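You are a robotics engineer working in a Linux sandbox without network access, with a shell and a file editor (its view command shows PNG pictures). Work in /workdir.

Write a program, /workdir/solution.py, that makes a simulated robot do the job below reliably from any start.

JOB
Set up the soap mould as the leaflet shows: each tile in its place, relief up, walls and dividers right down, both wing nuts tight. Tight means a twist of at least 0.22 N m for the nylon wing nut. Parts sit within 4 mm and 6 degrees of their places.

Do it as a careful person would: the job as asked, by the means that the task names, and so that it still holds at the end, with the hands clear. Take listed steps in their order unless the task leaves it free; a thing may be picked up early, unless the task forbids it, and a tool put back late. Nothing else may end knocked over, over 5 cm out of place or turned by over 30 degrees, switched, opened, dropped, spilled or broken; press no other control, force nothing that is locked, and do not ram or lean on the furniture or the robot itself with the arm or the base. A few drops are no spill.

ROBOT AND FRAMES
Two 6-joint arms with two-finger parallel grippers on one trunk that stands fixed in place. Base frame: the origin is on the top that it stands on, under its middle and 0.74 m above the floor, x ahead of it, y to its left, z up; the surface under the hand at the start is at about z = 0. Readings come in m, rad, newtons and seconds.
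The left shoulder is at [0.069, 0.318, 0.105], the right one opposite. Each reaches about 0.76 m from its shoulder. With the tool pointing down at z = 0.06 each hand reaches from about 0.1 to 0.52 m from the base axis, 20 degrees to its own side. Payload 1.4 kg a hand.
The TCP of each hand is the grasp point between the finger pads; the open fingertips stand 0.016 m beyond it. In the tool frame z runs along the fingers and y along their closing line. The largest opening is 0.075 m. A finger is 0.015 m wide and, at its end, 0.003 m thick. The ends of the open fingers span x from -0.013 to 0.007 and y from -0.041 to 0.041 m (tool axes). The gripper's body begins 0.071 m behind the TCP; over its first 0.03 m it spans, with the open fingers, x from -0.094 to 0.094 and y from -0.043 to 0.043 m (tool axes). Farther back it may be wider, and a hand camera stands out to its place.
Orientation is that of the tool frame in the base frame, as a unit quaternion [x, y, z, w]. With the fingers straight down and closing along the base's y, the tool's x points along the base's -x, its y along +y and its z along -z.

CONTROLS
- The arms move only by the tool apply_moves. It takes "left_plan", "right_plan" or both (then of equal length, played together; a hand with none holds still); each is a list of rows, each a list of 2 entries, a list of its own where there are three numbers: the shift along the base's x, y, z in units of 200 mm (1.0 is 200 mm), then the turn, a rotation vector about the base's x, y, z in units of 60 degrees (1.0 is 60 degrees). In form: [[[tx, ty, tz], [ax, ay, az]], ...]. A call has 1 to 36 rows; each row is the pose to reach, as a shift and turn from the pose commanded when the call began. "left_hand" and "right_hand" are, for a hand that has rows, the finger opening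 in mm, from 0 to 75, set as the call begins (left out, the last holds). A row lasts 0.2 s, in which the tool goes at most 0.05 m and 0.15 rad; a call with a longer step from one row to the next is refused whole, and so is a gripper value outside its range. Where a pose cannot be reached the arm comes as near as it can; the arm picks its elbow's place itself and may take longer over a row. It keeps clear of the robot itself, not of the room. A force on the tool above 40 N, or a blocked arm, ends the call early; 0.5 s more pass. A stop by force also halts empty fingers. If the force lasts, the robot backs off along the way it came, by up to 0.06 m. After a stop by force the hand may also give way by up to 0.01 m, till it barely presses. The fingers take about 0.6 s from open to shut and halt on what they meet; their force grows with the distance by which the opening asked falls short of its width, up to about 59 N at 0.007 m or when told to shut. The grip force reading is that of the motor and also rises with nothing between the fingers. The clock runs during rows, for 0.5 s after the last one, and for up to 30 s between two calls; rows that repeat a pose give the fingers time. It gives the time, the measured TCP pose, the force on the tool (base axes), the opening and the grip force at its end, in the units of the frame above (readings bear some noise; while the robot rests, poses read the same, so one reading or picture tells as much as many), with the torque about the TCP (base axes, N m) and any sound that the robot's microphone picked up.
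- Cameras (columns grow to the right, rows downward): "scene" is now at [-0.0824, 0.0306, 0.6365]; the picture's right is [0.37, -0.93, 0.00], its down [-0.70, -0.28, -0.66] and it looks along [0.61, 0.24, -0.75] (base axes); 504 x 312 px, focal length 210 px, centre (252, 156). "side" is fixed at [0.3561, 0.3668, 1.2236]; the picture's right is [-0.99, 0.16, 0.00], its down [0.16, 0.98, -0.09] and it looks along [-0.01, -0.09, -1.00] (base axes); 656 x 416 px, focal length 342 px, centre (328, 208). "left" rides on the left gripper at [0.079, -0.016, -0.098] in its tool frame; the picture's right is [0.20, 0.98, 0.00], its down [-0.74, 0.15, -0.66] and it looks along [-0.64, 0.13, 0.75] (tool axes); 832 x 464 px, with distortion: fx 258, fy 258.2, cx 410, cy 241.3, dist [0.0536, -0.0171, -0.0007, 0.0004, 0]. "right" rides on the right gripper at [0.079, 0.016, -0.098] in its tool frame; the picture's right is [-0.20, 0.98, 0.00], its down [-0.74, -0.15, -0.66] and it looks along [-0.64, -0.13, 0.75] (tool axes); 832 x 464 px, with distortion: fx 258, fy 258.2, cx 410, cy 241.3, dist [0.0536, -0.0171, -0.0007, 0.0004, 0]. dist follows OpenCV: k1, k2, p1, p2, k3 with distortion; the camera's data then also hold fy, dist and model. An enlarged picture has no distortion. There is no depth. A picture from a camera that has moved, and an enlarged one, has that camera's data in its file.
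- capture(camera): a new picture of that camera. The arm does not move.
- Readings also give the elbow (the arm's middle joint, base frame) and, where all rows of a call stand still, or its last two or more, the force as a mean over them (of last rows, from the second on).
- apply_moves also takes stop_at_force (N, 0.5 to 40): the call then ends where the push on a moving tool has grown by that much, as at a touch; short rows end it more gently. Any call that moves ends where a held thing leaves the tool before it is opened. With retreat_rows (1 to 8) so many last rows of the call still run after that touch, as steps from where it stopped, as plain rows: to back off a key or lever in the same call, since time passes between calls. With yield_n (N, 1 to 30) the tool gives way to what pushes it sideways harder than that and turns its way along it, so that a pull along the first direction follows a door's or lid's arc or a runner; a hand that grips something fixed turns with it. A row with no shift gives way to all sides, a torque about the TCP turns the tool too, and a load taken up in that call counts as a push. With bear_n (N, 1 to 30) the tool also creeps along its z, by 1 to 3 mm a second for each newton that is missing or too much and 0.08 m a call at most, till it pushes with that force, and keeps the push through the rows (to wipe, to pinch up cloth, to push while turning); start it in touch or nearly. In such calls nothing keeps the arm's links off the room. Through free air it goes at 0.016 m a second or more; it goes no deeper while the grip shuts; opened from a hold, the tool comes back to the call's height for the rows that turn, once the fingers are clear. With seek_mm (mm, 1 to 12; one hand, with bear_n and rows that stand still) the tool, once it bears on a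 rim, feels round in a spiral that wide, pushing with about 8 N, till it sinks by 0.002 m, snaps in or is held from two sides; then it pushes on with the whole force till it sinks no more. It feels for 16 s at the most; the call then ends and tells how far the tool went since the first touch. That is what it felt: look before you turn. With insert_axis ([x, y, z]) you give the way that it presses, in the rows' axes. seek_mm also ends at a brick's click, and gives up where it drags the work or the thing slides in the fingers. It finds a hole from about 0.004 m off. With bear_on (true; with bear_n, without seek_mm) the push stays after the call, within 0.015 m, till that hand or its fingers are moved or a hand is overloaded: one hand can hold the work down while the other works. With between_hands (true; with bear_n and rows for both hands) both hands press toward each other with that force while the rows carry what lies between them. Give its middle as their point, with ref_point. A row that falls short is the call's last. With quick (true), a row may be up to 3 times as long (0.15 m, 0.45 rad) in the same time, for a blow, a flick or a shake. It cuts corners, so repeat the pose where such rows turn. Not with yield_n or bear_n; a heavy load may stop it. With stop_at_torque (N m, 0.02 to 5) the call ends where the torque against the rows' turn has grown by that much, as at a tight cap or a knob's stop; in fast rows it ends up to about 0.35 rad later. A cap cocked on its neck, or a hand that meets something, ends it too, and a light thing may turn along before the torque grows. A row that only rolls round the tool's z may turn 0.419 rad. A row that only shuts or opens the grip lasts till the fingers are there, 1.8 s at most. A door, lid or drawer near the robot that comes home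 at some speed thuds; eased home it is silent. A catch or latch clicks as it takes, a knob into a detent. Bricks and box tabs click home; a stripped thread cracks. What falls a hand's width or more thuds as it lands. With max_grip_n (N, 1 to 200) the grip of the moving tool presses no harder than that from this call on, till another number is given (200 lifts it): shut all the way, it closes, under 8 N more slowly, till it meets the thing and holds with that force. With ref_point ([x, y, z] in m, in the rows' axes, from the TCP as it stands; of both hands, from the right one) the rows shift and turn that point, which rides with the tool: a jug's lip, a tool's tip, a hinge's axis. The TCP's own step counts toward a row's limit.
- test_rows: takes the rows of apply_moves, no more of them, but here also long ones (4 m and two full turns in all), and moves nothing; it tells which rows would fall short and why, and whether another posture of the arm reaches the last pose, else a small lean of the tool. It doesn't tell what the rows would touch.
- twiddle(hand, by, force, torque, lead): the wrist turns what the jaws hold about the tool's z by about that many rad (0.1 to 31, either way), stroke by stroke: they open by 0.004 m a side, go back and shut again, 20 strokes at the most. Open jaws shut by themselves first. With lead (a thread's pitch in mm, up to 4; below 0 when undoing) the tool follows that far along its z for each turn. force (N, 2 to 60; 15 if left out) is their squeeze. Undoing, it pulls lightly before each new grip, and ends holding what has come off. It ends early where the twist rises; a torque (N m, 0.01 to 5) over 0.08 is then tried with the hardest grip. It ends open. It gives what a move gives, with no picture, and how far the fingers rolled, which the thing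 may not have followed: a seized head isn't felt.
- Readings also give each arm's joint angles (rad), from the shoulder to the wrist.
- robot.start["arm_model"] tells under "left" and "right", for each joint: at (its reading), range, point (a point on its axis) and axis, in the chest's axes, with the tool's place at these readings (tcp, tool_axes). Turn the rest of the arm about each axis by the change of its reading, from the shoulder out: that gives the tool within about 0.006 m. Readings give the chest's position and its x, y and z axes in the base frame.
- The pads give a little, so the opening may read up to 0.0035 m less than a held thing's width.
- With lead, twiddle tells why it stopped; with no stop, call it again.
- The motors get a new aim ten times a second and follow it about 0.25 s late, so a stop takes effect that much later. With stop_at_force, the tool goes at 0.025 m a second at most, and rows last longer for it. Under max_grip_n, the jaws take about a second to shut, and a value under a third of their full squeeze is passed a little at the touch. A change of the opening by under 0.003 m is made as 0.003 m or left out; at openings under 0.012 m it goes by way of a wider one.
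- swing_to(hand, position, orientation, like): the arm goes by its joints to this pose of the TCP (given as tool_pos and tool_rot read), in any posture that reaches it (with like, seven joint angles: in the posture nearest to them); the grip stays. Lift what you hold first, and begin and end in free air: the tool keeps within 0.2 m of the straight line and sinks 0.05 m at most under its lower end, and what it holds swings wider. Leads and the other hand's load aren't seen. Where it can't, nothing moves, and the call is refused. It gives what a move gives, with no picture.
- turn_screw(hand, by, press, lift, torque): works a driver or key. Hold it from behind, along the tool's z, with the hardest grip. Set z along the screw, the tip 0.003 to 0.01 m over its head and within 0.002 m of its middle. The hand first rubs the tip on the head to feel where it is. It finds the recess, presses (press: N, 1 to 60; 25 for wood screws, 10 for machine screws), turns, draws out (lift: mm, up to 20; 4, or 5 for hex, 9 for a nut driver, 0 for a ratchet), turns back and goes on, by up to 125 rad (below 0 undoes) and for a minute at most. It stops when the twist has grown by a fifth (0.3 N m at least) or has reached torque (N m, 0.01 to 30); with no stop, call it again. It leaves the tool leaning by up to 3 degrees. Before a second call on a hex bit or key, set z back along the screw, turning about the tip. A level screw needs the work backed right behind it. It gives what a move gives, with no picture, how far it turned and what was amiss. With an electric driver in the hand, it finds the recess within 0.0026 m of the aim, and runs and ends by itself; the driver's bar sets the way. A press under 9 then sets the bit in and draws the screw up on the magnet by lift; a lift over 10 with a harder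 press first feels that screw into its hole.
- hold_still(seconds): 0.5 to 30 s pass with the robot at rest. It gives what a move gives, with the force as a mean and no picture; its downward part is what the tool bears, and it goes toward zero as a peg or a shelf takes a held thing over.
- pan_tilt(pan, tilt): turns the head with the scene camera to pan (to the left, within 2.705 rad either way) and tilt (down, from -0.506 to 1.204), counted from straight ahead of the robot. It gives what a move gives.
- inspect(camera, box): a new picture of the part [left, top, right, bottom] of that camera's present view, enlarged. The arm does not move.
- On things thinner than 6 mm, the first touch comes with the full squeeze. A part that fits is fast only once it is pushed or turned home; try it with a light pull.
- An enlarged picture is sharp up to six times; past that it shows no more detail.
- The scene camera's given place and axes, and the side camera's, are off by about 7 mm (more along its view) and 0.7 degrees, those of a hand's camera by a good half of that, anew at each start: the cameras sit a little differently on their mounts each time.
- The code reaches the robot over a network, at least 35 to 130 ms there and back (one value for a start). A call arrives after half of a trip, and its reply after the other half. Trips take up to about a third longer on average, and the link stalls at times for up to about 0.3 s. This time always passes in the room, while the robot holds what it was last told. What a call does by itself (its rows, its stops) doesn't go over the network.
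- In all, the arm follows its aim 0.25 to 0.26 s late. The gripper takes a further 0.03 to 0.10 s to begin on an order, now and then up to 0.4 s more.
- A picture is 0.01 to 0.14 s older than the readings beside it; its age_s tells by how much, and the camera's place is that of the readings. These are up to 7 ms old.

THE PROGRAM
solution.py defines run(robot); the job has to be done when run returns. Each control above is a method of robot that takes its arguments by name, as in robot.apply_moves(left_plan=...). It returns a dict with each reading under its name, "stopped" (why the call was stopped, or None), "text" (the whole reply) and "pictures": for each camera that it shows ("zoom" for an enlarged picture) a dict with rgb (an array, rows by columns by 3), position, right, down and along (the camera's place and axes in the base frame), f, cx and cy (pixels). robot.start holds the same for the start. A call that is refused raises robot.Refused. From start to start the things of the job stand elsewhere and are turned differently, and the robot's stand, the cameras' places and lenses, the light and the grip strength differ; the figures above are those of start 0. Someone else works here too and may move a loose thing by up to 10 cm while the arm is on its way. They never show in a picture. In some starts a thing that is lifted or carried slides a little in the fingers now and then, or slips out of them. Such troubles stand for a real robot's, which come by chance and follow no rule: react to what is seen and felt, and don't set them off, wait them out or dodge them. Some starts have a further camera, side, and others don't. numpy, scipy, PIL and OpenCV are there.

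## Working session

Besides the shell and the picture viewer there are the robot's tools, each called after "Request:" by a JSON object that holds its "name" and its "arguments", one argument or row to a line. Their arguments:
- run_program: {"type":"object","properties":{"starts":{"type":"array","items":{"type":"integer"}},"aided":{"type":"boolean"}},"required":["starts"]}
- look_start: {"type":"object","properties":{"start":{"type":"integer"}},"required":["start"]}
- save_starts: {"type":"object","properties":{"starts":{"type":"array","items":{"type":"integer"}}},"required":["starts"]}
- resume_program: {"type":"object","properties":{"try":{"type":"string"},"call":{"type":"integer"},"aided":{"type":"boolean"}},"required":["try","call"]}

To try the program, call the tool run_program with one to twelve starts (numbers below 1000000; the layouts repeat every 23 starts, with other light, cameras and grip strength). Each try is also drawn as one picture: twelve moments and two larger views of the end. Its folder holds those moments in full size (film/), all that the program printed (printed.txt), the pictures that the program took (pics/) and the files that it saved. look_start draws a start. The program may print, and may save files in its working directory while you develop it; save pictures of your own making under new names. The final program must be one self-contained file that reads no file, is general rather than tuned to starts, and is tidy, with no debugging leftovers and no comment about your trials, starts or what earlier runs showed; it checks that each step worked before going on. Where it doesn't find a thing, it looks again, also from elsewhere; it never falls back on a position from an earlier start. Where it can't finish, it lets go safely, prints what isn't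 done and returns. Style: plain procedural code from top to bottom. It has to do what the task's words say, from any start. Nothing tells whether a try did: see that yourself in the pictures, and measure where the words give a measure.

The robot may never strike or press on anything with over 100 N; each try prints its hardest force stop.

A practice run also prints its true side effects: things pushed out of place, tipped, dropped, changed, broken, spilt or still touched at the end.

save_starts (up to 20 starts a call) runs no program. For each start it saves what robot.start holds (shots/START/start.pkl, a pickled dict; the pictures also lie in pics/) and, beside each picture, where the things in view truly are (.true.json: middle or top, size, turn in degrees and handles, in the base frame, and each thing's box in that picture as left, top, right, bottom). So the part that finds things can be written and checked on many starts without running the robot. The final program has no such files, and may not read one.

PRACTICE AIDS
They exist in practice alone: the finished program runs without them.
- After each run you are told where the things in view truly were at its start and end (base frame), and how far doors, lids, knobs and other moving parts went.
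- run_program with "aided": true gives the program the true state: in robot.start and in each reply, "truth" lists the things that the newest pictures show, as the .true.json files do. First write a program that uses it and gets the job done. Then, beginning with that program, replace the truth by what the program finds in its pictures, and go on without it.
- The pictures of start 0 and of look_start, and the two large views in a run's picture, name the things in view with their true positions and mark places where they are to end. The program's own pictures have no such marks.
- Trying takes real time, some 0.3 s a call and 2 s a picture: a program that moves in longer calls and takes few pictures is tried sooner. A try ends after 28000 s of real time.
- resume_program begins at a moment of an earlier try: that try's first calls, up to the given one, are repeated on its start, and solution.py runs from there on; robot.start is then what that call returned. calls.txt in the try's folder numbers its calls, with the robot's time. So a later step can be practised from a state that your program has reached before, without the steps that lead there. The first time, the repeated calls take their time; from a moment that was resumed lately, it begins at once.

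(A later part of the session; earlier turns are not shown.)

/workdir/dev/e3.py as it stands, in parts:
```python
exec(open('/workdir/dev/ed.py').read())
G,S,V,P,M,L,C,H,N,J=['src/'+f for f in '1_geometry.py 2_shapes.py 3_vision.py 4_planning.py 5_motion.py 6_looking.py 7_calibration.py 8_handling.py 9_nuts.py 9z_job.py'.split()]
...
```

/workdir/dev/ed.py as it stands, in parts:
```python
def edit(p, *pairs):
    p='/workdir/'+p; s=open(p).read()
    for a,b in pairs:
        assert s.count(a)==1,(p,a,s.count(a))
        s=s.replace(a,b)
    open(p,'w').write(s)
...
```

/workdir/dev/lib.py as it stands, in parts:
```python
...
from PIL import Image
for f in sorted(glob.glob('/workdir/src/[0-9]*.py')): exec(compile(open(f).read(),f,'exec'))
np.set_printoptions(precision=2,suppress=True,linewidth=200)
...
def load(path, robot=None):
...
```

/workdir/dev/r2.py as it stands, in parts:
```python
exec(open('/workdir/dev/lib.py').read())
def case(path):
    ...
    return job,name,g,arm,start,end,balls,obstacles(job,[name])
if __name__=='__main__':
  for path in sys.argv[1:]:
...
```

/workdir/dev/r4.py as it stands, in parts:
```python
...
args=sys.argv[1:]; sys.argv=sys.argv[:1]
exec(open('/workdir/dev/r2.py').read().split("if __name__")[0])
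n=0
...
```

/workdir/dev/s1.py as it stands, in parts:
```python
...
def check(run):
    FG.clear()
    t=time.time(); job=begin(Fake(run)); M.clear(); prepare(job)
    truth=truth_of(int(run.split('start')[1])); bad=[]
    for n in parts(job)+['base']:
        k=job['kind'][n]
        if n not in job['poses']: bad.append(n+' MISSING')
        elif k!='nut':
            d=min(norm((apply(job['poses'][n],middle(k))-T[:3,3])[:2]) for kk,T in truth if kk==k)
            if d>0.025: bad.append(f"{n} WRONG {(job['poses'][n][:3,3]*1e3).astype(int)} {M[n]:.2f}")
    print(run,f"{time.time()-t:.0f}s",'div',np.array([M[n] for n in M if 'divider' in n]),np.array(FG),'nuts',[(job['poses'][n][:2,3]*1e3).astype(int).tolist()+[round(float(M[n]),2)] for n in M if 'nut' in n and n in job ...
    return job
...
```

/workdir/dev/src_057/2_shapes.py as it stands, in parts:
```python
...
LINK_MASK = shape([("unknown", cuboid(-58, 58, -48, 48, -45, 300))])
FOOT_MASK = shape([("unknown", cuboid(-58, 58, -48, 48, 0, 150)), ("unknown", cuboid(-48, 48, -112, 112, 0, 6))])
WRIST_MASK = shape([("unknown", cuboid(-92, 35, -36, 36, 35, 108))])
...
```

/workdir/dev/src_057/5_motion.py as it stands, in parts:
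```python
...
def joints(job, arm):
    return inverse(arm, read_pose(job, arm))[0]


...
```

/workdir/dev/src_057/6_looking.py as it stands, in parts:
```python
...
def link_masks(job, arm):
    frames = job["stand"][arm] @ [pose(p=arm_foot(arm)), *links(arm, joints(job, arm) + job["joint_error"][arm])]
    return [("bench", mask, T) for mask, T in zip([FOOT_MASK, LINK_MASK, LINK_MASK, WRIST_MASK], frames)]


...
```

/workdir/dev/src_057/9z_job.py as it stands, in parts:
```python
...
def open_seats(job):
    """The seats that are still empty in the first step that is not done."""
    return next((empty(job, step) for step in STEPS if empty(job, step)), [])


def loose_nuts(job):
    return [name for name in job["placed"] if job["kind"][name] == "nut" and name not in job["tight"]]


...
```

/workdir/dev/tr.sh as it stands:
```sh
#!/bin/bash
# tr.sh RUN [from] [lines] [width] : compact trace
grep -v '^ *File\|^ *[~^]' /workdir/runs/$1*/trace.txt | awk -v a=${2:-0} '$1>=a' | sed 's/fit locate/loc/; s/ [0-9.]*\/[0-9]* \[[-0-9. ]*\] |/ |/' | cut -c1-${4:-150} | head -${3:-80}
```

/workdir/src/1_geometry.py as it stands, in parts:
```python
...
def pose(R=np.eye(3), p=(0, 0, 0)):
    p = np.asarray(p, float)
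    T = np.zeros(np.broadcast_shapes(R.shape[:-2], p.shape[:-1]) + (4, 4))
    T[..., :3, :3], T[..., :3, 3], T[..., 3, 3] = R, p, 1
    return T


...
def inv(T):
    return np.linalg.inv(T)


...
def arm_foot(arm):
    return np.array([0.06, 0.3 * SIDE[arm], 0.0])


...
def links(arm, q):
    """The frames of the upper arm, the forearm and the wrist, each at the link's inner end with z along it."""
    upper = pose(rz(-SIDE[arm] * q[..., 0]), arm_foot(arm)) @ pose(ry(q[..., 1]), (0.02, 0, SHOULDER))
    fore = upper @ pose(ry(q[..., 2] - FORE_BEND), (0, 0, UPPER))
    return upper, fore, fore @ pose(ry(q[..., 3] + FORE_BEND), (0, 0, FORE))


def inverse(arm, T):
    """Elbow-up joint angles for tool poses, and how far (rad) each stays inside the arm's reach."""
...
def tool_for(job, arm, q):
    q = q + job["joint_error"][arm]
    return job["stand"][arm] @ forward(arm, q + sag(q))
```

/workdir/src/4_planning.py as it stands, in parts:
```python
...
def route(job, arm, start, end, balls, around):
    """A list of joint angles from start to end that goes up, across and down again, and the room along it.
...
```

```bash
cd /workdir && python3 - <<'E'
exec(open('/workdir/dev/ed.py').read())
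edit('src/6_looking.py',('''    frames = job["stand"][arm] @ [pose(p=arm_foot(arm)), *links(arm, joints(job, arm) + job["joint_error"][arm])]
    return [("bench", mask, T) for mask, T in zip([FOOT_MASK, LINK_MASK, LINK_MASK, WRIST_MASK], frames)]
''','''    foot = job["stand"]["head"] @ pose(p=arm_foot(arm))
    frames = job["stand"][arm] @ links(arm, joints(job, arm) + job["joint_error"][arm])
    return [("bench", mask, T) for mask, T in zip([FOOT_MASK, LINK_MASK, LINK_MASK, WRIST_MASK], [foot, *frames])]
'''))
E
cat > dev/r9.py <<'E'
import sys,os
src=sys.argv[1]; args=sys.argv[2:]; sys.argv=sys.argv[:1]
exec(open('/workdir/dev/lib.py').read().replace('/workdir/src/',src+'/'))
exec(open('/workdir/dev/r2.py').read().split("if __name__")[0].split('\n',1)[1])
for path in args:
    t=time.time()
    try:
        job=load(path)
        if job['held'] or job['doubted'] or loose_nuts(job) or not open_seats(job): continue
        job,name,g,arm,start,end,balls,around=case(path)
    except Exception as e: print(path[9:],'err',repr(e)[:60]); continue
    p,room=route(job,arm,start,end,balls,around)
    qt,m=inverse(arm,inv(job['stand']['head'])@tool_for(job,arm,p))
    print(path[14:17],path[-8:-4],name,arm,g['index'],f'{time.time()-t:.0f}s',(room[[0,room.argmin(),-1]]*1e3).round(),'q2 %.2f %.2f q3 %.2f %.2f'%(p[:,2].min(),qt[:,2].min(),p[:,3].max(),qt[:,3].max()),flush=True)
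E
export OMP_NUM_THREADS=1 OPENBLAS_NUM_THREADS=1
(timeout 550 python3 dev/r9.py /workdir/dev/src_057 runs/057_start13[01]/state* > /tmp/old.txt &  timeout 550 python3 dev/r9.py /workdir/src runs/057_start13[01]/state* > /tmp/new.txt; wait); paste -d'|' /tmp/old.txt <(cut -d' ' -f3- /tmp/new.txt)
```

```text
130 0073 sun 1 right 284 5s [25. 18. 18.] q2 1.18 1.13 q3 1.33 1.40|sun 1 right 284 5s [25. 18. 18.] q2 1.18 1.13 q3 1.33 1.40
130 0095 leaf 1 right 284 5s [25. 13. 13.] q2 1.11 1.03 q3 1.35 1.44|leaf 1 right 284 5s [25. 13. 13.] q2 1.11 1.03 q3 1.35 1.44
130 0127 flower 2 right 284 5s [25. 13. 13.] q2 0.72 0.38 q3 1.51 1.73|flower 2 right 284 5s [25. 13. 13.] q2 0.93 0.68 q3 1.35 1.51
130 0147 flower 1 right 15 3s [25. 13. 13.] q2 0.51 0.38 q3 1.50 1.62|flower 1 right 15 3s [25. 13. 13.] q2 0.79 0.60 q3 1.32 1.45
130 0184 sun 2 right 555 2s [25. 13. 13.] q2 0.38 0.38 q3 1.51 1.64|sun 2 right 549 2s [25. 13. 13.] q2 0.73 0.60 q3 1.43 1.51
130 0186 leaf 2 right 299 3s [14. 13. 13.] q2 0.69 0.38 q3 1.51 1.74|leaf 2 right 21 7s [ 9.  9. 25.] q2 0.91 0.65 q3 1.44 1.44
130 0218 sun 2 right 1001 8s [25. 25. 40.] q2 0.87 0.38 q3 1.27 1.58|sun 2 right 163 7s [25. 25. 40.] q2 1.48 1.16 q3 0.48 0.71
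130 0237 sun 2 right 555 1s [25. 13. 13.] q2 0.36 0.38 q3 1.51 1.65|sun 2 right 549 1s [25. 13. 13.] q2 0.71 0.59 q3 1.44 1.51
130 0260 wall 2 left 123 0s [21. 19. 19.] q2 1.79 1.81 q3 1.25 1.25|wall 2 left 123 0s [25. 19. 19.] q2 1.79 1.81 q3 1.25 1.25
130 0305 wall 1 left 133 1s [25. 18. 18.] q2 1.12 1.14 q3 1.52 1.51|wall 1 left 133 1s [25. 18. 18.] q2 1.13 1.15 q3 1.51 1.50
130 0358 block 1 right 985 1s [25. 18. 18.] q2 0.82 0.79 q3 1.32 1.43|block 1 right 985 1s [25. 18. 18.] q2 0.82 0.79 q3 1.32 1.43
130 0392 block 2 right 37 1s [25. 18. 18.] q2 0.41 0.38 q3 1.49 1.68|block 2 left 3 1s [25. 18. 18.] q2 0.78 0.83 q3 1.51 1.49
130 0420 long divider 1 left 306 1s [10.  8.  8.] q2 1.41 1.41 q3 1.41 1.41|long divider 1 left 306 1s [10.  8.  8.] q2 1.41 1.41 q3 1.41 1.41
130 0458 short divider 1 left 782 2s [11. 11. 18.] q2 1.55 1.56 q3 1.39 1.39|short divider 1 left 782 2s [11. 11. 18.] q2 1.55 1.56 q3 1.39 1.39
130 0498 short divider 2 left 1529 1s [10. 10. 18.] q2 1.09 1.10 q3 1.27 1.27|short divider 2 left 1529 1s [10. 10. 18.] q2 1.09 1.10 q3 1.27 1.27
130 0532 cleat 2 left 479 1s [25.  8.  8.] q2 1.46 1.46 q3 1.36 1.36|cleat 2 left 479 1s [25.  8.  8.] q2 1.46 1.46 q3 1.36 1.36
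130 0559 cleat 1 left 939 1s [25.  8.  8.] q2 0.37 0.38 q3 1.52 1.53|cleat 1 left 939 1s [25.  8.  8.] q2 0.65 0.65 q3 1.51 1.50
130 0586 nut 1 left 82 2s [13. 13. 25.] q2 0.45 0.56 q3 1.44 1.40|nut 1 left 82 2s [13. 13. 25.] q2 0.65 0.70 q3 1.49 1.48
130 0602 nut 1 right 89 0s [25. 18. 18.] q2 1.56 1.50 q3 1.35 1.42|nut 1 right 89 1s [25. 18. 18.] q2 1.56 1.50 q3 1.35 1.42
130 0797 nut 2 left None 8s [10. 10. 20.] q2 0.78 0.81 q3 1.51 1.50|nut 2 left None 8s [10. 10. 20.] q2 0.78 0.81 q3 1.51 1.50
130 0830 nut 2 left 82 1s [24. 24. 25.] q2 1.68 1.68 q3 1.20 1.20|nut 2 left 82 2s [24. 24. 25.] q2 1.25 1.28 q3 1.26 1.27
130 0845 nut 2 left 42 0s [25. 18. 18.] q2 1.51 1.50 q3 1.40 1.42|nut 2 left 42 0s [25. 18. 18.] q2 1.51 1.50 q3 1.40 1.42
131 0139 sun 2 right 2 5s [25. 18. 18.] q2 1.25 1.22 q3 1.15 1.27|flower 1 right 284 5s [25. 12. 13.] q2 1.34 1.19 q3 1.12 1.29
131 0159 flower 1 right 284 5s [25. 12. 13.] q2 1.33 1.19 q3 1.13 1.29|flower 1 right 284 5s [25. 12. 13.] q2 1.33 1.19 q3 1.13 1.29
131 0181 leaf 2 right 284 4s [20. 13. 13.] q2 1.17 0.98 q3 1.39 1.57|leaf 2 right 284 4s [20. 13. 13.] q2 1.23 1.06 q3 1.34 1.51
131 0201 sun 1 right 284 2s [21. 13. 13.] q2 0.92 0.72 q3 1.38 1.58|sun 1 right 284 2s [21. 13. 13.] q2 0.94 0.81 q3 1.36 1.52
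131 0227 leaf 1 right 15 2s [14. 13. 13.] q2 0.80 0.69 q3 1.21 1.39|leaf 1 right 15 3s [14. 13. 13.] q2 0.80 0.69 q3 1.21 1.39
131 0252 flower 2 right 549 2s [25. 13. 13.] q2 0.39 0.38 q3 1.46 1.58|flower 2 right 543 2s [25. 13. 13.] q2 0.75 0.60 q3 1.16 1.36
131 0254 flower 2 right 549 2s [25. 13. 13.] q2 0.33 0.38 q3 1.51 1.57|flower 2 right 549 2s [25. 13. 13.] q2 0.68 0.59 q3 1.29 1.42
131 0256 flower 2 right 549 2s [25. 13. 13.] q2 0.37 0.38 q3 1.49 1.58|flower 2 right 543 2s [24. 13. 13.] q2 0.73 0.59 q3 1.19 1.36
131 0301 flower 2 right 972 8s [ 4.  4. 40.] q2 1.91 1.82 q3 0.74 0.85|flower 2 right 972 10s [ 4.  4. 40.] q2 1.91 1.82 q3 0.74 0.85
131 0333 wall 2 left 123 1s [20. 19. 19.] q2 1.06 1.04 q3 1.51 1.49|wall 2 left 123 1s [20. 19. 19.] q2 1.06 1.05 q3 1.51 1.49
131 0377 wall 1 left 122 4s [18. 18. 25.] q2 1.46 1.46 q3 1.45 1.43|wall 1 left 122 4s [18. 18. 25.] q2 1.46 1.46 q3 1.45 1.43
131 0391 wall 1 left 3 0s [25. 18. 18.] q2 1.36 1.35 q3 1.51 1.49|wall 1 left 3 1s [25. 18. 18.] q2 1.37 1.36 q3 1.51 1.49
131 0433 block 1 right 7 1s [25. 18. 18.] q2 1.06 0.86 q3 1.51 1.69|block 1 right 22 1s [25. 18. 18.] q2 1.22 1.08 q3 1.36 1.51
131 0462 block 2 right 8 2s [24. 19. 25.] q2 1.39 1.42 q3 1.39 1.46|block 2 right 8 3s [25. 25. 25.] q2 1.74 1.76 q3 1.39 1.45
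131 0477 block 2 left 1000 1s [25. 18. 18.] q2 1.37 1.36 q3 1.45 1.42|block 2 left 1000 1s [25. 18. 18.] q2 1.37 1.36 q3 1.45 1.42
131 0512 long divider 1 left 596 1s [10.  8.  8.] q2 1.22 1.21 q3 1.51 1.48|long divider 1 left 596 1s [10.  8.  8.] q2 1.22 1.21 q3 1.51 1.48
131 0547 short divider 2 left 1529 2s [11. 11. 18.] q2 1.09 1.10 q3 1.50 1.48|short divider 2 left 1529 2s [11. 11. 18.] q2 1.09 1.10 q3 1.50 1.48
131 0581 short divider 1 left 1529 1s [11. 11. 18.] q2 1.05 1.03 q3 1.51 1.49|short divider 1 left 1529 1s [11. 11. 18.] q2 1.05 1.03 q3 1.51 1.49
131 0616 cleat 1 left 479 1s [25.  8.  8.] q2 1.60 1.61 q3 1.45 1.42|cleat 1 left 479 1s [25.  8.  8.] q2 1.60 1.61 q3 1.45 1.42
131 0640 cleat 2 left 925 1s [25.  8.  8.] q2 0.71 0.73 q3 1.51 1.50|cleat 2 left 925 1s [25.  8.  8.] q2 0.71 0.72 q3 1.51 1.50
131 0673 nut 2 left 40 1s [13. 13. 18.] q2 0.36 0.38 q3 1.60 1.57|nut 2 left 40 1s [13. 13. 18.] q2 0.36 0.38 q3 1.60 1.57
131 0888 nut 1 left 83 1s [14. 14. 25.] q2 0.79 0.77 q3 1.48 1.46|nut 1 left 83 2s [14. 14. 21.] q2 0.76 0.73 q3 1.51 1.50
131 0905 nut 1 left 42 0s [22. 18. 18.] q2 1.05 1.03 q3 1.51 1.51|nut 1 left 42 0s [22. 18. 18.] q2 1.06 1.04 q3 1.51 1.50
```

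```bash
cd /workdir && dev/tr.sh 057_start130 184 22 190; echo; dev/tr.sh 057_start132 140 18 190; echo; dev/tr.sh 057_start128 240 120 170 | grep -v 'loc \|marks'
```

```text
184 loc x1 right | flower 1 0.98/263 [-0.1 -0.3 -0.1 0.2 0.1 0.1]
184 misfit flower [0.4 0.1] [-0.1 -0.3 -0.1 0.2 0.1 0.1]
184 ==== next_move t=342 real=345 placed=4 428MB
184 plan_move sun 2 right g555 seat cost 3.7 [281 141 18]
186 marks right sun 2 1 [0.0, -0.02]
186 marks right sun 2 -1 [0.01, 0.0]
186 marks right sun 2 -1 [0.44, 0.0]
186 fit sight x3 right | sun 2 0.49/234 [1.7 -1.3 0. 0.2 0. 0.3]
186 ==== next_move t=349 real=350 placed=4 428MB
186 plan_move leaf 2 right g299 seat cost 5.7 [211 160 18]
189 marks right leaf 2 1 [0.0, -0.29]
189 fit sight x1 right | leaf 2 0.71/161 [0. -0.1 0. 0. 0. 0.2]
193 line_up [0.2 -0.7 2.7 0.1 -0.2 0. ] F[-2 0 0] lag[1 -2 -8]
194 reach [0.3 0.2 1.5 0.2 -0.2 -0.2] F[1 0 1] lag[0 -2 -10] q[5.8 7.1 13.5 8.6 18.9 -19.9]
195 reach [0.8 0.5 -0.1 0. -0.3 0.1] F[1 0 2] lag[0 -3 -9] q[5.8 7.2 13.5 8.5 18.9 -19.9]
196 set_jaws right 0.0 -> 46.7 52.4 at [556.6 -97.9 21.1] F[-1 0 3] lag[0 -3 -9]
201 loc x2 right | leaf 2 0.93/235 [2.1 0.9 1.6 -0.7 0.8 1.5]
201 misfit leaf [11.1 23.6] [10.1 1.5 23.4 0.2 0.2 -1.5]
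207 line_up [-1.1 0.5 1.2 0.1 0.1 0. ] F[2 4 1] lag[0 1 6]
213 lower [-0.2 -0.1 1. 0.4 -0.2 0. ] z 39.3 F[-1 -2 2] lag[0 1 -6]
213 misfit leaf [0.2 -0.8] [-0.1 0. -1. 0.4 -0.1 0. ]
215 set_jaws right 50.0 -> 49.6 0.1 at [236.3 152.7 41.2] F[0 -1 0] lag[0 0 -1]

142 line_up [-0.6 -0.3 2.1 -0.3 -0.2 0.3] F[0 -1 0] lag[0 1 -3]
145 lower [0.1 -0.8 1.1 -0.2 -0.1 0.3] z 36.3 F[0 0 4] lag[0 2 -8]
145 misfit sun [1. -0.7] [-0.8 -0.3 -0.9 -0.2 0.2 0.3]
147 set_jaws left 65.0 -> 65.3 0.0 at [312. 163.7 37.2] F[0 0 0] lag[1 0 0]
150 loc x1 left | sun 1 0.98/271 [0. 0.2 0.1 0.4 -0.1 0.5]
150 misfit sun [0.5 0.3] [0. 0.2 0.1 0.4 -0.1 0.5]
150 ==== next_move t=295 real=292 placed=3 420MB
150 plan_move leaf 2 left g9 seat cost 2.9 [319 239 17]
152 marks left leaf 2 1 [0.0, -0.3]
152 fit sight x1 left | leaf 2 0.97/209 [0.2 0. 0. 0. 0. 0. ]
154 line_up SETBACK the left hand meets something while lining up
154 !!!! the left hand meets something while lining up
154 ==== take_stock t=304 real=299 placed=3 420MB
167 fit find_group x1 head | sun 1 0.80/132 [0. -0.5 0.2 0.1 0.1 0.5]
167 find_group base 0.867654806113302
167 out_of_place []
167 out_of_place []
167 survey 2 views leaf 2:0.94[453 -10 0]

241 fit sight x1 left | wall 2 0.97/205 [0. 0.2 0. 0. 0. 0.2]
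243 line_up [0.7 -0.2 0.5 0.1 0.2 -0.1] F[1 0 0] lag[-2 1 -6]
244 reach [-0.3 -0.2 0. 0.1 0. -0.1] F[1 0 1] lag[-1 2 -6] q[-2.8 5.5 14.6 11.3 15.8 -1.5]
245 set_jaws left 0.0 -> 13.6 58.7 at [396.8 405.6 40.5] F[1 0 2] lag[-1 1 -5]
245 misfit wall [340.8 -17.8] [-204.6 70.4 -18. 0.1 0.1 -83.2]
246 misfit wall [340.8 6. ] [-203.9 68.1 3.1 -0.8 -1. -83.3]
250 misfit wall [2.2 34. ] [-1.9 -0.1 33.3 0.3 -0.3 0.1]
252 line_up [0. 0.7 -0.2 -0.2 0.1 0.1] F[1 0 -1] lag[1 -2 -3]
255 lower [-0.9 0.1 1.3 0.4 0. -0.1] z 56.9 F[0 1 7] lag[2 -2 -9]
258 misfit wall [1.8 -0.7] [0.2 -0.9 -0.8 -0.3 0. -0.4]
264 lower [-1.4 -0.4 1.8 0.3 1.1 -0.3] z 57.5 F[0 2 4] lag[10 -1 -5]
273 lower [-1.9 -0.2 1.6 0.3 1.5 -0.4] z 58.1 F[-1 2 5] lag[13 -1 -4]
282 lower [-1.8 0.2 0.4 -0.1 1.4 -0.3] z 57.4 F[-1 2 4] lag[14 -2 -3]
285 push_outward None
287 set_jaws left 32.0 -> 32.5 0.1 at [332.8 200.2 58.1] F[-1 0 0] lag[3 0 1]
291 misfit wall [1.3 0. ] [0.3 -0.5 -0.2 0.4 0.1 -0.2]
291 ==== next_move t=488 real=427 placed=7 440MB
291 plan_move wall 1 left g123 seat cost 1.3 [211 197 18]
293 fit sight x1 left | wall 1 0.93/241 [0.3 -0.1 0. 0. -0.1 -0.1]
296 line_up [1. 1.1 -0.1 0.1 0. 0. ] F[1 0 1] lag[0 -1 -3]
297 reach [0.1 0.7 2.5 0.2 -0.4 -0.1] F[-1 0 1] lag[-1 -2 -6] q[-4.1 5.5 14.5 11.3 15.8 -3.9]
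298 reach [-1.1 -0.7 -3. -0.4 0.4 -0.1] F[0 -1 1] lag[1 -1 -3] q[-4.1 5.7 14.5 11.3 15.8 -3.9]
299 reach [-1.1 -0.3 -2.9 -0.4 0.4 -0.1] F[-2 0 0] lag[2 -1 0] q[-4.1 5.7 14.5 11.3 15.8 -3.9]
300 reach [-0.7 -0.7 -2.7 -0.4 0.4 -0.1] F[-1 -1 -1] lag[2 0 3] q[-4.1 5.7 14.5 11.3 15.8 -3.9]
301 reach [-0.6 -0.5 -2.5 -0.1 0.3 -0.1] F[0 -1 -1] lag[3 0 5] q[-4.1 5.6 14.5 11.3 15.8 -3.9]
302 set_jaws left 0.0 -> 13.6 59.2 at [379.6 459. 38.6] F[1 1 0] lag[3 0 5]
302 misfit wall [406.4 -17.2] [258.4 -173.5 -17.7 -0.1 -0.2 -89.6]
303 misfit wall [404.3 4.1] [255.8 -170. 1.7 0.2 1.2 -89.7]
307 misfit wall [3.6 35. ] [3.3 0.3 34.4 0.9 -0.2 0.4]
311 line_up [0.5 0. 0.9 0.1 -0.2 0.1] F[0 -1 0] lag[1 0 -1]
312 lower [0. 0.1 12.3 0. -0.1 -0.1] z 65.5 F[-1 1 15] lag[1 0 -14]
315 misfit wall [2.4 11.5] [-1.2 0.5 11.3 -0.7 0. -0.4]
316 scrub z 61.8 F[0 -1 9] lag[-1 7 -9]
317 lower [1.3 -7.3 7.8 -2.4 -1. -0.2] z 60.9 F[-2 -1 15] lag[-2 10 -17]
320 misfit wall [10.2 11.4] [-9.8 -1.6 6.9 -1. 1.8 -0.4]
325 line_up [-0.2 0.8 -0.9 0.1 0.1 0.1] F[0 0 0] lag[1 0 -1]
326 lower [1.3 -0.6 5.2 -0.3 -0.3 -0.1] z 58.3 F[0 -1 6] lag[-1 1 -6]
329 misfit wall [1.8 0.4] [0.9 -1.2 -0.2 -0.8 -0.2 -0.2]
335 lower [1.4 -0.5 1.3 -0.1 -1.1 0.2] z 55.7 F[-2 0 6] lag[-7 1 -5]
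344 lower [1.8 -0.3 1.3 -0.1 -1.5 0. ] z 55.8 F[-1 0 6] lag[-10 1 -7]
353 lower [1.7 -0.4 0.8 0. -1.7 0. ] z 55.6 F[-1 1 7] lag[-12 1 -6]
356 push_outward None
358 set_jaws left 32.0 -> 32.5 0.0 at [207.5 197.2 57.6] F[1 0 0] lag[-2 0 0]
362 misfit wall [1. 0.1] [-0.2 -0.3 0. 0.4 0. 0.1]
362 ==== next_move t=566 real=497 placed=8 440MB
362 plan_move block 2 left g22 seat cost 1.2 [274 74 18]
364 fit sight x1 left | block 2 0.97/204 [0.2 0. 0. 0. 0. 0.2]
366 line_up [-0.1 -1.3 -1. 0. -0.2 -0.3] F[0 -1 1] lag[1 0 -6]
367 reach [0. -0.1 1.5 0.1 -0.1 -0.2] F[0 0 1] lag[1 0 -8] q[10.4 6.7 12.3 10.6 15.8 0.6]
368 set_jaws left 0.0 -> 29.7 58.7 at [276.7 -77.2 41.5] F[1 -2 3] lag[0 0 -7]
372 misfit block [3.8 92.5] [1.6 -2.6 91.1 -1.3 0.7 -1. ]
374 line_up [-0.2 0.2 0.7 0.1 -0.2 0.2] F[1 -2 0] lag[2 1 2]
375 lower [-0.3 0.4 -0.6 0. -0.2 0.2] z 128.6 F[1 -2 1] lag[2 1 3]
375 wall_faces [50.8 -51.3]
375 misfit block [0.9 69.6] [-0.5 0.5 69.4 0.2 0. 0.2]
376 lower [0.1 0.4 5.8 -0.2 -0.3 0.3] z 109.0 F[1 -1 5] lag[2 1 -3]
378 wall_faces [50.9 -51.3]
378 misfit block [1.8 51.5] [-0.9 1.3 50.3 1.3 0.3 0.3]
383 line_up [0.7 0.2 2. -0.2 -0.2 0. ] F[0 -1 0] lag[-1 -1 -5]
384 lower [-0.1 0.1 4.8 -0.1 -0.1 0. ] z 107.4 F[2 -2 9] lag[0 -1 -9]
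386 wall_faces [50.8 -51.3]
386 misfit block [1.6 49.3] [-0.6 0.4 48.6 -0.7 -0.4 0.2]
388 line_up [0.7 0.6 -1.9 -0.3 0.7 0.1] F[2 -1 1] lag[-1 -1 -3]
389 lower [0.7 0.2 5.6 -0.2 0.5 0. ] z 108.1 F[3 -2 7] lag[-2 -1 -8]
391 wall_faces [50.9 -51.4]
391 misfit block [1.2 49.4] [-0.3 0.3 48.8 -0.6 -0.4 0.1]
391 wall_faces [50.9 -51.4]
391 !!!! a wall stands too far in for the end block
391 ==== take_stock t=605 real=536 placed=7 440MB
403 fit find_group x1 head | wall 1 0.89/359 [-0.3 -1. 0.1 0.5 0.2 0. ]
403 find_group base 0.8624008283748968
403 out_of_place []
403 out_of_place []
403 survey 2 views 
403 out_of_place []
403 ==== next_move t=615 real=549 placed=7 440MB
403 plan_move block 2 left g22 rough cost 2.1 [350 439 0]
405 line_up [-0.7 0.7 -0.4 -0.1 0.4 0.1] F[0 0 2] lag[0 -1 -4]
407 lower [-0.1 0.6 2. -0.1 0.4 0.1] z 41.2 F[-1 -1 6] lag[0 -1 -9]
409 set_jaws left 48.0 -> 47.6 0.0 at [348.1 440.3 41.8] F[1 1 0] lag[0 0 0]
410 ==== take_stock t=628 real=559 placed=7 440MB
423 fit find_group x1 head | wall 1 0.90/356 [-0.2 -1. 0.1 0.5 0.2 0. ]
423 find_group base 0.874457687356246
423 out_of_place []
423 out_of_place []
436 survey 4 views block 2:0.71[351 441 0]
436 best_guess block 2 head 7 0.96 [350 441 0] up[0. 0. 100.] yaw -78 2s
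436 fit guess_head x26 
441 best_guess block 2 left 3 0.97 [349 440 0] up[-1. -1. 100.] yaw -78 1s
441 fit guess_left x8 
441 out_of_place []
441 misfit block [177.7 33. ] [118.1 -85.7 32.6 -17.1 178.8 0.6]
441 misfit block [384.1 -17. ] [-364.1 85.4 -17.5 -0.4 0.4 11. ]
441 ==== next_move t=674 real=590 placed=7 440MB
441 plan_move wall 2 left g123 seat cost 1.0 [328 198 18]
447 line_up [0.4 0.2 -0.9 -0.2 0.1 -0.4] F[2 0 1] lag[1 1 -4]
448 reach [0.8 -0.5 0.5 0. 0.3 -0.5] F[1 0 1] lag[0 1 -4] q[4.8 1.9 18.8 10.8 15.7 -11. ]
449 set_jaws left 0.0 -> 13.6 59.2 at [329.7 198.4 58.6] F[0 0 1] lag[0 1 -4]
449 misfit wall [1.4 -0.2] [0.4 -0.7 -0.5 0.1 -0.1 -0.2]
449 misfit wall [1.4 -0.2] [0.4 -0.7 -0.5 0.1 -0.1 -0.2]
455 lower [-1.3 0.9 1.4 0.3 1.1 0.2] z 58.9 F[0 0 6] lag[9 -1 -6]
```

```bash
cd /workdir && dev/tr.sh 057_start130 216 30 190; grep 'fit sight' runs/057_start130/trace.txt | head -12 | cut -c1-150; python3 dev/m.py 3 1 runs/057_start130/fit_0186_sight.jpg runs/057_start130/fit_0220_sight.jpg runs/057_start130/fit_0239_sight.jpg; sed -n '/^def belief/,/^def spot/p' src/6_looking.py
```

```text
218 loc x1 right | sun 1 0.75/201 [-2. 0.1 1.6 0.2 -0.5 0.5] | flower 2 0.73/339 [-1.1 1.1 2.3 1.8 0.2 -0.8] | leaf 2 0.72/325 [-0.7 -0.1 0.5 0.3 0. 0.1]
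218 misfit leaf [0.8 0.6] [-0.7 -0.1 0.5 0.3 0. 0.1]
218 ==== next_move t=399 real=386 placed=5 428MB
218 plan_move sun 2 right g1001 hand cost 8.2 [338 -62 202]
220 marks right sun 2 1 [0.0, -0.24]
220 marks right sun 2 -1 [0.04, 0.0]
220 marks right sun 2 -1 [0.06, 0.0]
220 fit sight x3 right | sun 2 0.37/190 [-0.3 -0.5 0.1 0. 0. 0.2]
220 sight SETBACK the sun is not where it was seen
220 !!!! the sun is not where it was seen
220 ==== take_stock t=412 real=399 placed=5 428MB
233 fit find_group x1 head | leaf 2 0.89/133 [0. -0.3 0.1 0.1 0. 0.2]
233 find_group base 0.9109096919978806
233 out_of_place []
233 out_of_place []
233 survey 2 views sun 2:0.91[619 -197 0]
233 marks head sun 2 -1 [1.07, 0.0]
233 marks head sun 2 0 [0.74, 0.0]
233 marks head sun 2 0 [0.39, 0.0]
233 marks head sun 2 -1 [0.71, 0.0]
233 marks head sun 2 0 [0.66, 0.0]
233 marks head sun 2 0 [0.42, 0.0]
233 marks head sun 2 -1 [0.09, 0.0]
233 best_guess sun 2 head 7 0.92 [618 -196 0] up[0. 0. 100.] yaw -178 1s
233 fit guess_head x18 
237 marks right sun 2 1 [0.0, -0.56]
237 marks right sun 2 1 [0.0, -0.55]
237 marks right sun 2 1 [0.0, -0.56]
237 marks right sun 2 1 [0.0, -0.53]
237 marks right sun 2 -1 [0.6, 0.0]
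75 fit sight x1 right 0.94/207 [0. 0. -0.4 0.2 0.1 0. ] | sun 1 0.98/207 [0.1 0.2 0. 0. 0. -0.2]
97 fit sight x1 right 0.93/209 [0. 0. -1. 0.2 0.1 0. ] | leaf 1 0.97/209 [0. 0.2 0. -0.1 0. 0. ]
129 fit sight x1 right 0.94/206 [0. 0. 0.5 0. 0. 0. ] | flower 2 0.99/206 [0.1 0.1 0. 0. 0. 0.1]
149 fit sight x1 right 0.94/207 [0. 0. -0.4 0.2 0.1 0. ] | flower 1 0.99/207 [-0.3 0.3 0. -0.1 0. -0.1]
186 fit sight x3 right 0.47/234 [-0.1 0. 2.8 -0.6 0. 0. ] | sun 2 0.49/234 [1.7 -1.3 0. 0.2 0. 0.3]
189 fit sight x1 right 0.67/161 [0. 0. -0.2 0. 0.1 0. ] | leaf 2 0.71/161 [0. -0.1 0. 0. 0. 0.2]
220 fit sight x3 right 0.35/190 [0. 0. -6. 0. -0.1 0. ] | sun 2 0.37/190 [-0.3 -0.5 0.1 0. 0. 0.2]
239 fit sight x1 right 0.95/207 [0. 0. 1.1 0.1 0. 0. ] | sun 2 0.99/207 [-0.3 0. 0. 0. 0. -0.1]
263 fit sight x1 left 0.85/236 [0. 0. 0.2 0. 0.1 0. ] | wall 2 0.89/236 [0.1 -0.2 0. 0. 0. -0.1]
307 fit sight x1 left 0.91/251 [0. 0. 0.3 -0.1 0. 0. ] | wall 1 0.94/251 [0.2 -0.1 0. 0. 0. -0.1]
361 fit sight x1 right 0.92/211 [0. 0. 0.4 0.1 0.1 0. ] | block 1 0.96/211 [0. 0. 0. 0. 0. -0.4]
394 fit sight x1 right 0.89/204 [0. 0. 0.8 0. 0.3 0. ] | block 2 0.94/204 [0. -0.3 0. 0. -0.1 0.1]
def belief(job, name, poses):
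    """What is known of a body's pose before a picture is fitted."""
    T, kind, held = poses[name], job["kind"].get(name), job["held"]
    if name in ARMS or name == "head":
        return prior(name, None, T, *((1.5, 0.3) if name in ARMS else (0.8, 0.1)))
    if held and held["name"] == name:
        slide, in_hand = 0.3 if held["checked"] else 3, inv(poses[held["arm"]]) @ T
        if kind == "nut":
            return prior(name, held["arm"], in_hand, (0.3, slide, slide), (5, 1.5, 12), in_hand @ shift(0, 0, 0.015))
        return prior(name, held["arm"], in_hand, (slide, 0.3, slide), (0.4, 4, 0.4), shift(-0.004, 0, 0.002))
    if name in job["placed"]:
        seat, on_base = job["placed"][name], inv(poses["base"]) @ T
        swung = rz(heading(on_base))
        if kind == "nut":
            return prior(name, "base", pose(swung, np.r_[seat[:2, 3], on_base[2, 3]]), (0.3, 0.3, 3), (2, 2, 10))
        if kind == "cleat":
            return prior(name, "base", pose(swung, seat[:3, 3]), (0.3, 0.3, 0.5), (0.5, 0.3, 5))
        slack = (0.3, 0.3, 0.5) if kind == "block" else (0.5, 0.6, 0.5)
        return prior(name, "base", nearest_alike(kind, seat, on_base), slack, (0.5, 0.3, 1))
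    flat, gap = levelled(kind, T)
    if lies_flat(kind, T):
        return prior(name, None, flat, (8, 8, 0.3), (2, 10, 10), pose(rz(heading(T)), flat[:3, 3]))
    if gap < 0.0025:
        return prior(name, None, flat, (8, 8, 0.2), (0.15, 0.15, 5))
    return prior(name, None, T, (8, 8, 1.5), (3, 3, 5))


def shows(job, result, name):
    """How well a part's edges were found. A glossy nut never shows all of them, nor does a cleat."""
    return min(result["share"][name] / {"nut": 0.75, "cleat": 0.88}.get(job["kind"][name], 1), 1)


def mould(job):
    return ["base"] + list(job["placed"])


def adopt(job, result, names, arm=None):
    """Takes fitted poses over, and with them where the arm's hand truly is."""
    job["poses"].update({name: result["poses"][name] for name in names})
    if arm:
        seen = joints_for(job, arm, result["poses"][arm])[0]
        job["joint_error"][arm] = job["joint_error"][arm] + seen - joints(job, arm)
    if job["held"] and job["held"]["name"] in names:
        job["held"]["in_hand"] = inv(result["poses"][job["held"]["arm"]]) @ result["poses"][job["held"]["name"]]


def probe(view, scene, poses, name, spots):
    """The colours at rows of spots (mm) on a part, for the rows that are wholly in view."""
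    camera = poses[view["body"]] @ view["mount"]
    points = apply(inv(camera) @ poses[name], spots.reshape(-1, 3) / 1000)
    uv = project(view, points)
    placed = [(body, solid, poses[body] @ local) for body, solid, local in scene + view.get("only here", [])]
    depth = cast(camera[:3, 3], rays_of(view, camera, uv), placed)[0]
    shown = (depth > points[:, 2] - 0.001) & (uv > 0).all(1) & (uv < view["size"]).all(1)
    return opponent(sample(view["rgb"], uv)).reshape(spots.shape)[shown.reshape(spots.shape[:2]).all(1)]


def flanked(spots, beside):
    """Each spot (mm) in a row with a point to either side of it."""
    return np.array(spots)[:, None] + np.array([[0], [-1], [1]]) * np.array(beside)[..., None, :]


# Spots in a part's grooves, slots or recess, which look different from what lies beside them.
GROOVE_PROBES = [(y, z) for y in (-5.5, -3.8) for z in (0, 50)] * 2 + [(-7, z) for z in (12, 20, 30, 38)]
QUADRANTS = np.array([(i, k, 0) for i in (-1, 1) for k in (-1, 1)])
MARKS = {"wall": flanked([(x, y, z) for x in (-GROOVE_X, GROOVE_X) for y, z in GROOVE_PROBES], [8, 0, 0]),
         "block": flanked([(y - 8, 0, z) for y, z in GROOVE_PROBES], [0, 8, 0]),
         "long divider": flanked([(x, y, z) for x in (-GROOVE_X, GROOVE_X)
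                                  for y in (-2, 2) for z in (30, 35, 40, 45)], [8, 0, 0]),
         "short divider": flanked([(0, y, z) for y in (-2, 2) for z in (5, 10, 15, 20)], [8, 0, 0]),
         **dict.fromkeys(TILES, flanked(QUADRANTS * [20.3, 8.3, 0], QUADRANTS * [5.5, -5.5, 0]))}


def marks_seen(view, scene, poses, name, kind):
    """How plainly a part's marks show where its pose puts them."""
    colour = probe(view, scene, poses, name, MARKS[kind])
    return (np.minimum(norm(colour[:, :1] - colour[:, 1:]).min(1), 0.4) - 0.12).sum()


def right_way_round(views, scene, poses, name, kind):
    """The part's pose, flipped if its marks are on the other side. A divider that stands is taken to be upright."""
    options = [poses[name], poses[name] @ flipped(kind)]
    if kind not in MARKS:
        return options[0]
    seen = [sum(marks_seen(view, scene, dict(poses, **{name: T}), name, kind) for view in views) for T in options]
    return options[np.argmax([marks + 0.8 * (kind in DIVIDERS and T[2, 2] > 0.9) for marks, T in zip(seen, options)])]


# ---------------------------------------------------------------- finding things on the bench

# How each material differs from the bench in the picture (see opponent): lit from above, and in the shade.
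TINTS = {"table": [(0, 0, 0), (-0.45, 0, 0.02)], "red": [(-0.15, 0.52, -0.07), (-0.8, 0.68, 0.19)],
         "pine": [(0.23, 0.04, 0.19), (-0.45, 0.21, 0.33)], "white": [(0.56, -0.43, -0.42), (0, -0.3, -0.31)],
         "pink": [(0.35, 0.87, -1.0), (-0.39, 1.0, -0.85)], "yellow": [(0.19, 0.03, 1.64), (-0.57, 0.19, 1.85)],
         "green": [(-0.02, -2.0, 0.53), (-0.74, -1.6, 0.68)], "black": [(-0.9, -0.38, -0.5), (-1.4, -0.25, -0.3)],
         "room": [(0.2, -1.9, -1.0), (-0.5, -1.5, -0.9)]}
VANTAGES = [(None, -0.4), (None, 0.55), ("left", 0.85), ("right", -0.75)]
RACK_TOP, RACK_SLOTS = 0.005, {"long divider": [(0, -0.024)], "short divider": [(-0.07, 0.024), (0.07, 0.024)]}
Q_ASIDE = np.array([0.75, 0.35, 1.0, 0.9, np.pi / 2, 0.0])


def camera_of(view):
    return view["pose"] @ view["mount"]


def silhouettes(job, view, scene, material=None):
    mask, poses = np.zeros(view["rgb"].shape[:2], np.uint8), poses_with(job, [view])
    for name, solid, local in scene:
        for box, m in zip(solid["boxes"], solid["material"]):
            points = apply(inv(camera_of(view)) @ poses[name] @ local, corners_of(box))
            if material in (None, m) and points[:, 2].max() > 0.05:
                points[:, 2] = np.maximum(points[:, 2], 0.03)
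                cv2.fillConvexPoly(mask, cv2.convexHull(np.round(project(view, points)).astype(np.int32)), 1)
    return cv2.dilate(mask, np.ones((3, 3))) > 0


def with_materials(job, view):
    """Adds to a view the material that each pixel shows, judged against the bench's colour and nearby brightness."""
    if view["source"] not in job["bench colour"]:
        xs, ys = range(120, 520, 10), range(-400, 300 if view["source"] == "head" else 500, 10)
        uv = project(view, apply(inv(camera_of(view)), grid(xs, ys, [0], 0)[:, :3]))
        hidden = sample(silhouettes(job, view, bench_scene(job)).astype(np.float32), uv) > 0
        shown = ((uv > 0) & (uv < view["size"])).all(1) & ~hidden
        job["bench colour"][view["source"]] = np.median(sample(view["rgb"], uv[shown]), 0)
    colour = opponent(view["rgb"] * ALBEDO[0] / job["bench colour"][view["source"]]) - opponent(ALBEDO[0])
    tints, weights, light = np.float32(list(TINTS.values())), np.float32([0.25, 1, 1]), 0
    centres = tints.reshape(-1, 3) * weights
    for _ in range(2):
        colour[..., 0] -= light
        nearest = ((centres ** 2).sum(1) - 2 * (colour * weights) @ centres.T).argmin(2) // 2
        bench = np.float32(nearest == 0)
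        light = cv2.blur(colour[..., 0] * bench, (101, 101)) / (cv2.blur(bench, (101, 101)) + 0.02)
    view.update(material=np.uint8([MATERIALS.index(m) for m in TINTS])[nearest],
                lit=colour[..., 0] > tints[..., 0].mean(1)[nearest])
    return view


def wide_view(job, vantage):
    """The head's whole picture at twice its size, with one arm held aside or both at rest."""
    aside, pan = vantage
    for arm in ARMS:
        if arm != aside:
            rest(job, arm)
    if aside:
        travel(job, aside, Q_ASIDE)
    turn_head(job, pan, 0.85)
    h, w = np.array(job["lens"]["head"]["rgb"].shape[:2]) // 2
    quarters = [[enlarged(job, "head", (x, y, x + w, y + h)) for x in (0, w)] for y in (0, h)]
    rgb = np.vstack([np.hstack([quarter["rgb"] for quarter in row]) for row in quarters])
    return with_materials(job, kept(job, view_of(job, "head", dict(quarters[0][0], rgb=rgb))))


def cells(low, high, size):
    return np.stack(np.meshgrid(*[np.arange(a, b, size) for a, b in zip(low, high)], indexing="ij"), -1)


def from_above(xy, placed):
    """The height and the material of what lies over each cell."""
    depth, material, _ = cast(np.array([0, 0, 8.0]), np.c_[xy.reshape(-1, 2) / 8, -np.ones(xy.size // 2)], placed)
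    return (8 - depth).reshape(xy.shape[:2]), material.reshape(xy.shape[:2])


def template(kind, T):
    """Points on a part's upper side, points inside it and points just around it, as it lies at T."""
    solid = SHAPES[kind]
    low, high = apply(T, solid["points"]).min(0) - 0.008, apply(T, solid["points"]).max(0) + 0.008
    xy = cells(low[:2], high[:2], 0.0013)
    height, material = from_above(xy, [(kind, solid, T)])
    hit, own = (height > 0).astype(np.uint8), material == solid["material"][0]
    top = np.c_[xy[own], height[own]]
    around = xy[cv2.dilate(hit, np.ones((11, 11))) > cv2.dilate(hit, np.ones((5, 5)))]
    top, around = (points[np.linspace(0, len(points) - 1, 47).astype(int)] for points in (top, around))
    inside = top[::2] * [1, 1, 0.6 if kind != "nut" else 1]
    return top, inside, np.c_[around, np.full(len(around), np.median(top[:, 2]))]


def candidates(job, view, kind, R):
    """Likely poses of a part that is turned by R, on the bench or in the rack, judged by the materials in a view."""
    rng = np.random.default_rng(0)
    scene, camera, m = bench_scene(job), camera_of(view), SHAPES[kind]["material"][0]
    robot = silhouettes(job, view, view["only here"])
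    own = (view["material"] == m) & ~silhouettes(job, view, scene, m) & ~(robot & (MATERIALS[m] in ("white", "black")))
    lit = own & (view["lit"] | (kind == "nut"))
    doubt = 0.35 * (robot | silhouettes(job, view, scene))
    around = lit if kind != "nut" else (view["material"] != MATERIALS.index("table")) & (doubt == 0) | own
    maps = np.dstack([np.maximum(lit, doubt), np.maximum(own, doubt), around]).astype(np.float32)
    T = shift(0, 0, RACK_TOP * (kind in DIVIDERS and R[2, 2] == 1)) @ resting(kind, R)
    groups = template(kind, T)
    points, group = np.vstack(groups), np.repeat([0, 1, 2], [len(g) for g in groups])
    weights = np.array([0.6, 0.4, -0.8])[group] / np.bincount(group)[group]
    rays = rays_of(view, camera, np.argwhere(lit)[:, ::-1])
    xy = camera[:2, 3] + rays[:, :2] * (np.median(groups[0][:, 2]) - camera[2, 3]) / np.minimum(rays[:, 2:], -0.01)
    xy = xy[(xy > BENCH[0]).all(1) & (xy < BENCH[1]).all(1) & (free_of_clutter(job["clutter"], xy) > 0)]
    if not len(xy):
        return []
    radius = norm(points[:, :2]).max()
    spacing = 0.012 if kind == "base" else 0.005
    xy = rng.permutation(xy[np.unique(np.round(xy / spacing), axis=0, return_index=True)[1]])[:1500]
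    yaws = np.arange(0, 2 * np.pi if kind == "nut" else np.pi, min(0.012 / radius, 0.3))
    d = np.c_[np.repeat(xy, len(yaws), 0), np.tile(yaws, len(xy))]

    def scores(d, blur):
        c, s = np.cos(d[:, 2:]), np.sin(d[:, 2:])
        x, y, z = points.T
        world = np.stack(np.broadcast_arrays(d[:, :1] + c * x - s * y, d[:, 1:2] + s * x + c * y, z), -1)
        uv = project(view, (np.float32(world) - np.float32(camera[:3, 3])) @ np.float32(camera[:3, :3]))
        values = sample(cv2.GaussianBlur(maps, (0, 0), blur), uv)[:, np.arange(len(points)), group]
        return np.where(((uv > 0) & (uv < view["size"])).all(2), values, 0.3) @ weights

    def distinct(d, score, count):
        keep = []
        for k in np.argsort(-score)[:3000]:
            gaps = np.abs(d[keep] - d[k]) if keep else np.ones((1, 3))
            swung = radius * np.abs(np.sin(gaps[:, 2] / (1 + (kind == "nut"))))
            if (norm(gaps[:, :2]) + swung).min() > 0.006 + 0.12 * radius:
                keep.append(k)
                if len(keep) == count:
                    break
        return d[keep], score[keep]

    d, score = distinct(d, np.concatenate([scores(part, 1.5) for part in np.array_split(d, len(d) // 15000 + 1)]), 30)
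    for size in (0.005, 0.003, 0.002, 0.001):
        trials = d[:, None] + np.r_[np.zeros((1, 3)), rng.normal(size=(60, 3))] * [size, size, size / radius]
        score = scores(trials.reshape(-1, 3), 0.8).reshape(len(d), -1)
        d, score = trials[np.arange(len(d)), score.argmax(1)], score.max(1)
    return [(value, pose(rz(yaw), (x, y, 0)) @ T) for (x, y, yaw), value in zip(*distinct(d, score, 4))]


def rack_slots(job, kind):
    """The free places in the rack for a part."""
    slots = [job["poses"]["rack"] @ shift(x, y, RACK_TOP)
             for x, y in RACK_SLOTS.get(kind, []) if "rack" in job["poses"]]
    return [T for T in slots if all(norm(T[:3, 3] - other[:3, 3]) > 0.02 for other in job["poses"].values())]


def rule_out(job, kind, T):
    job["in vain"].append((kind, apply(T, middle(kind)), job["setbacks"]))


def ruled_out(job, kind, T):
    """Whether a part of this kind has lately been sought in vain at that place."""
    return any(kind == other and norm(apply(T, middle(kind)) - place) < 0.025 and job["setbacks"] < when + 3
               for other, place, when in job["in vain"])


def spot(job, views, name, turns):
```

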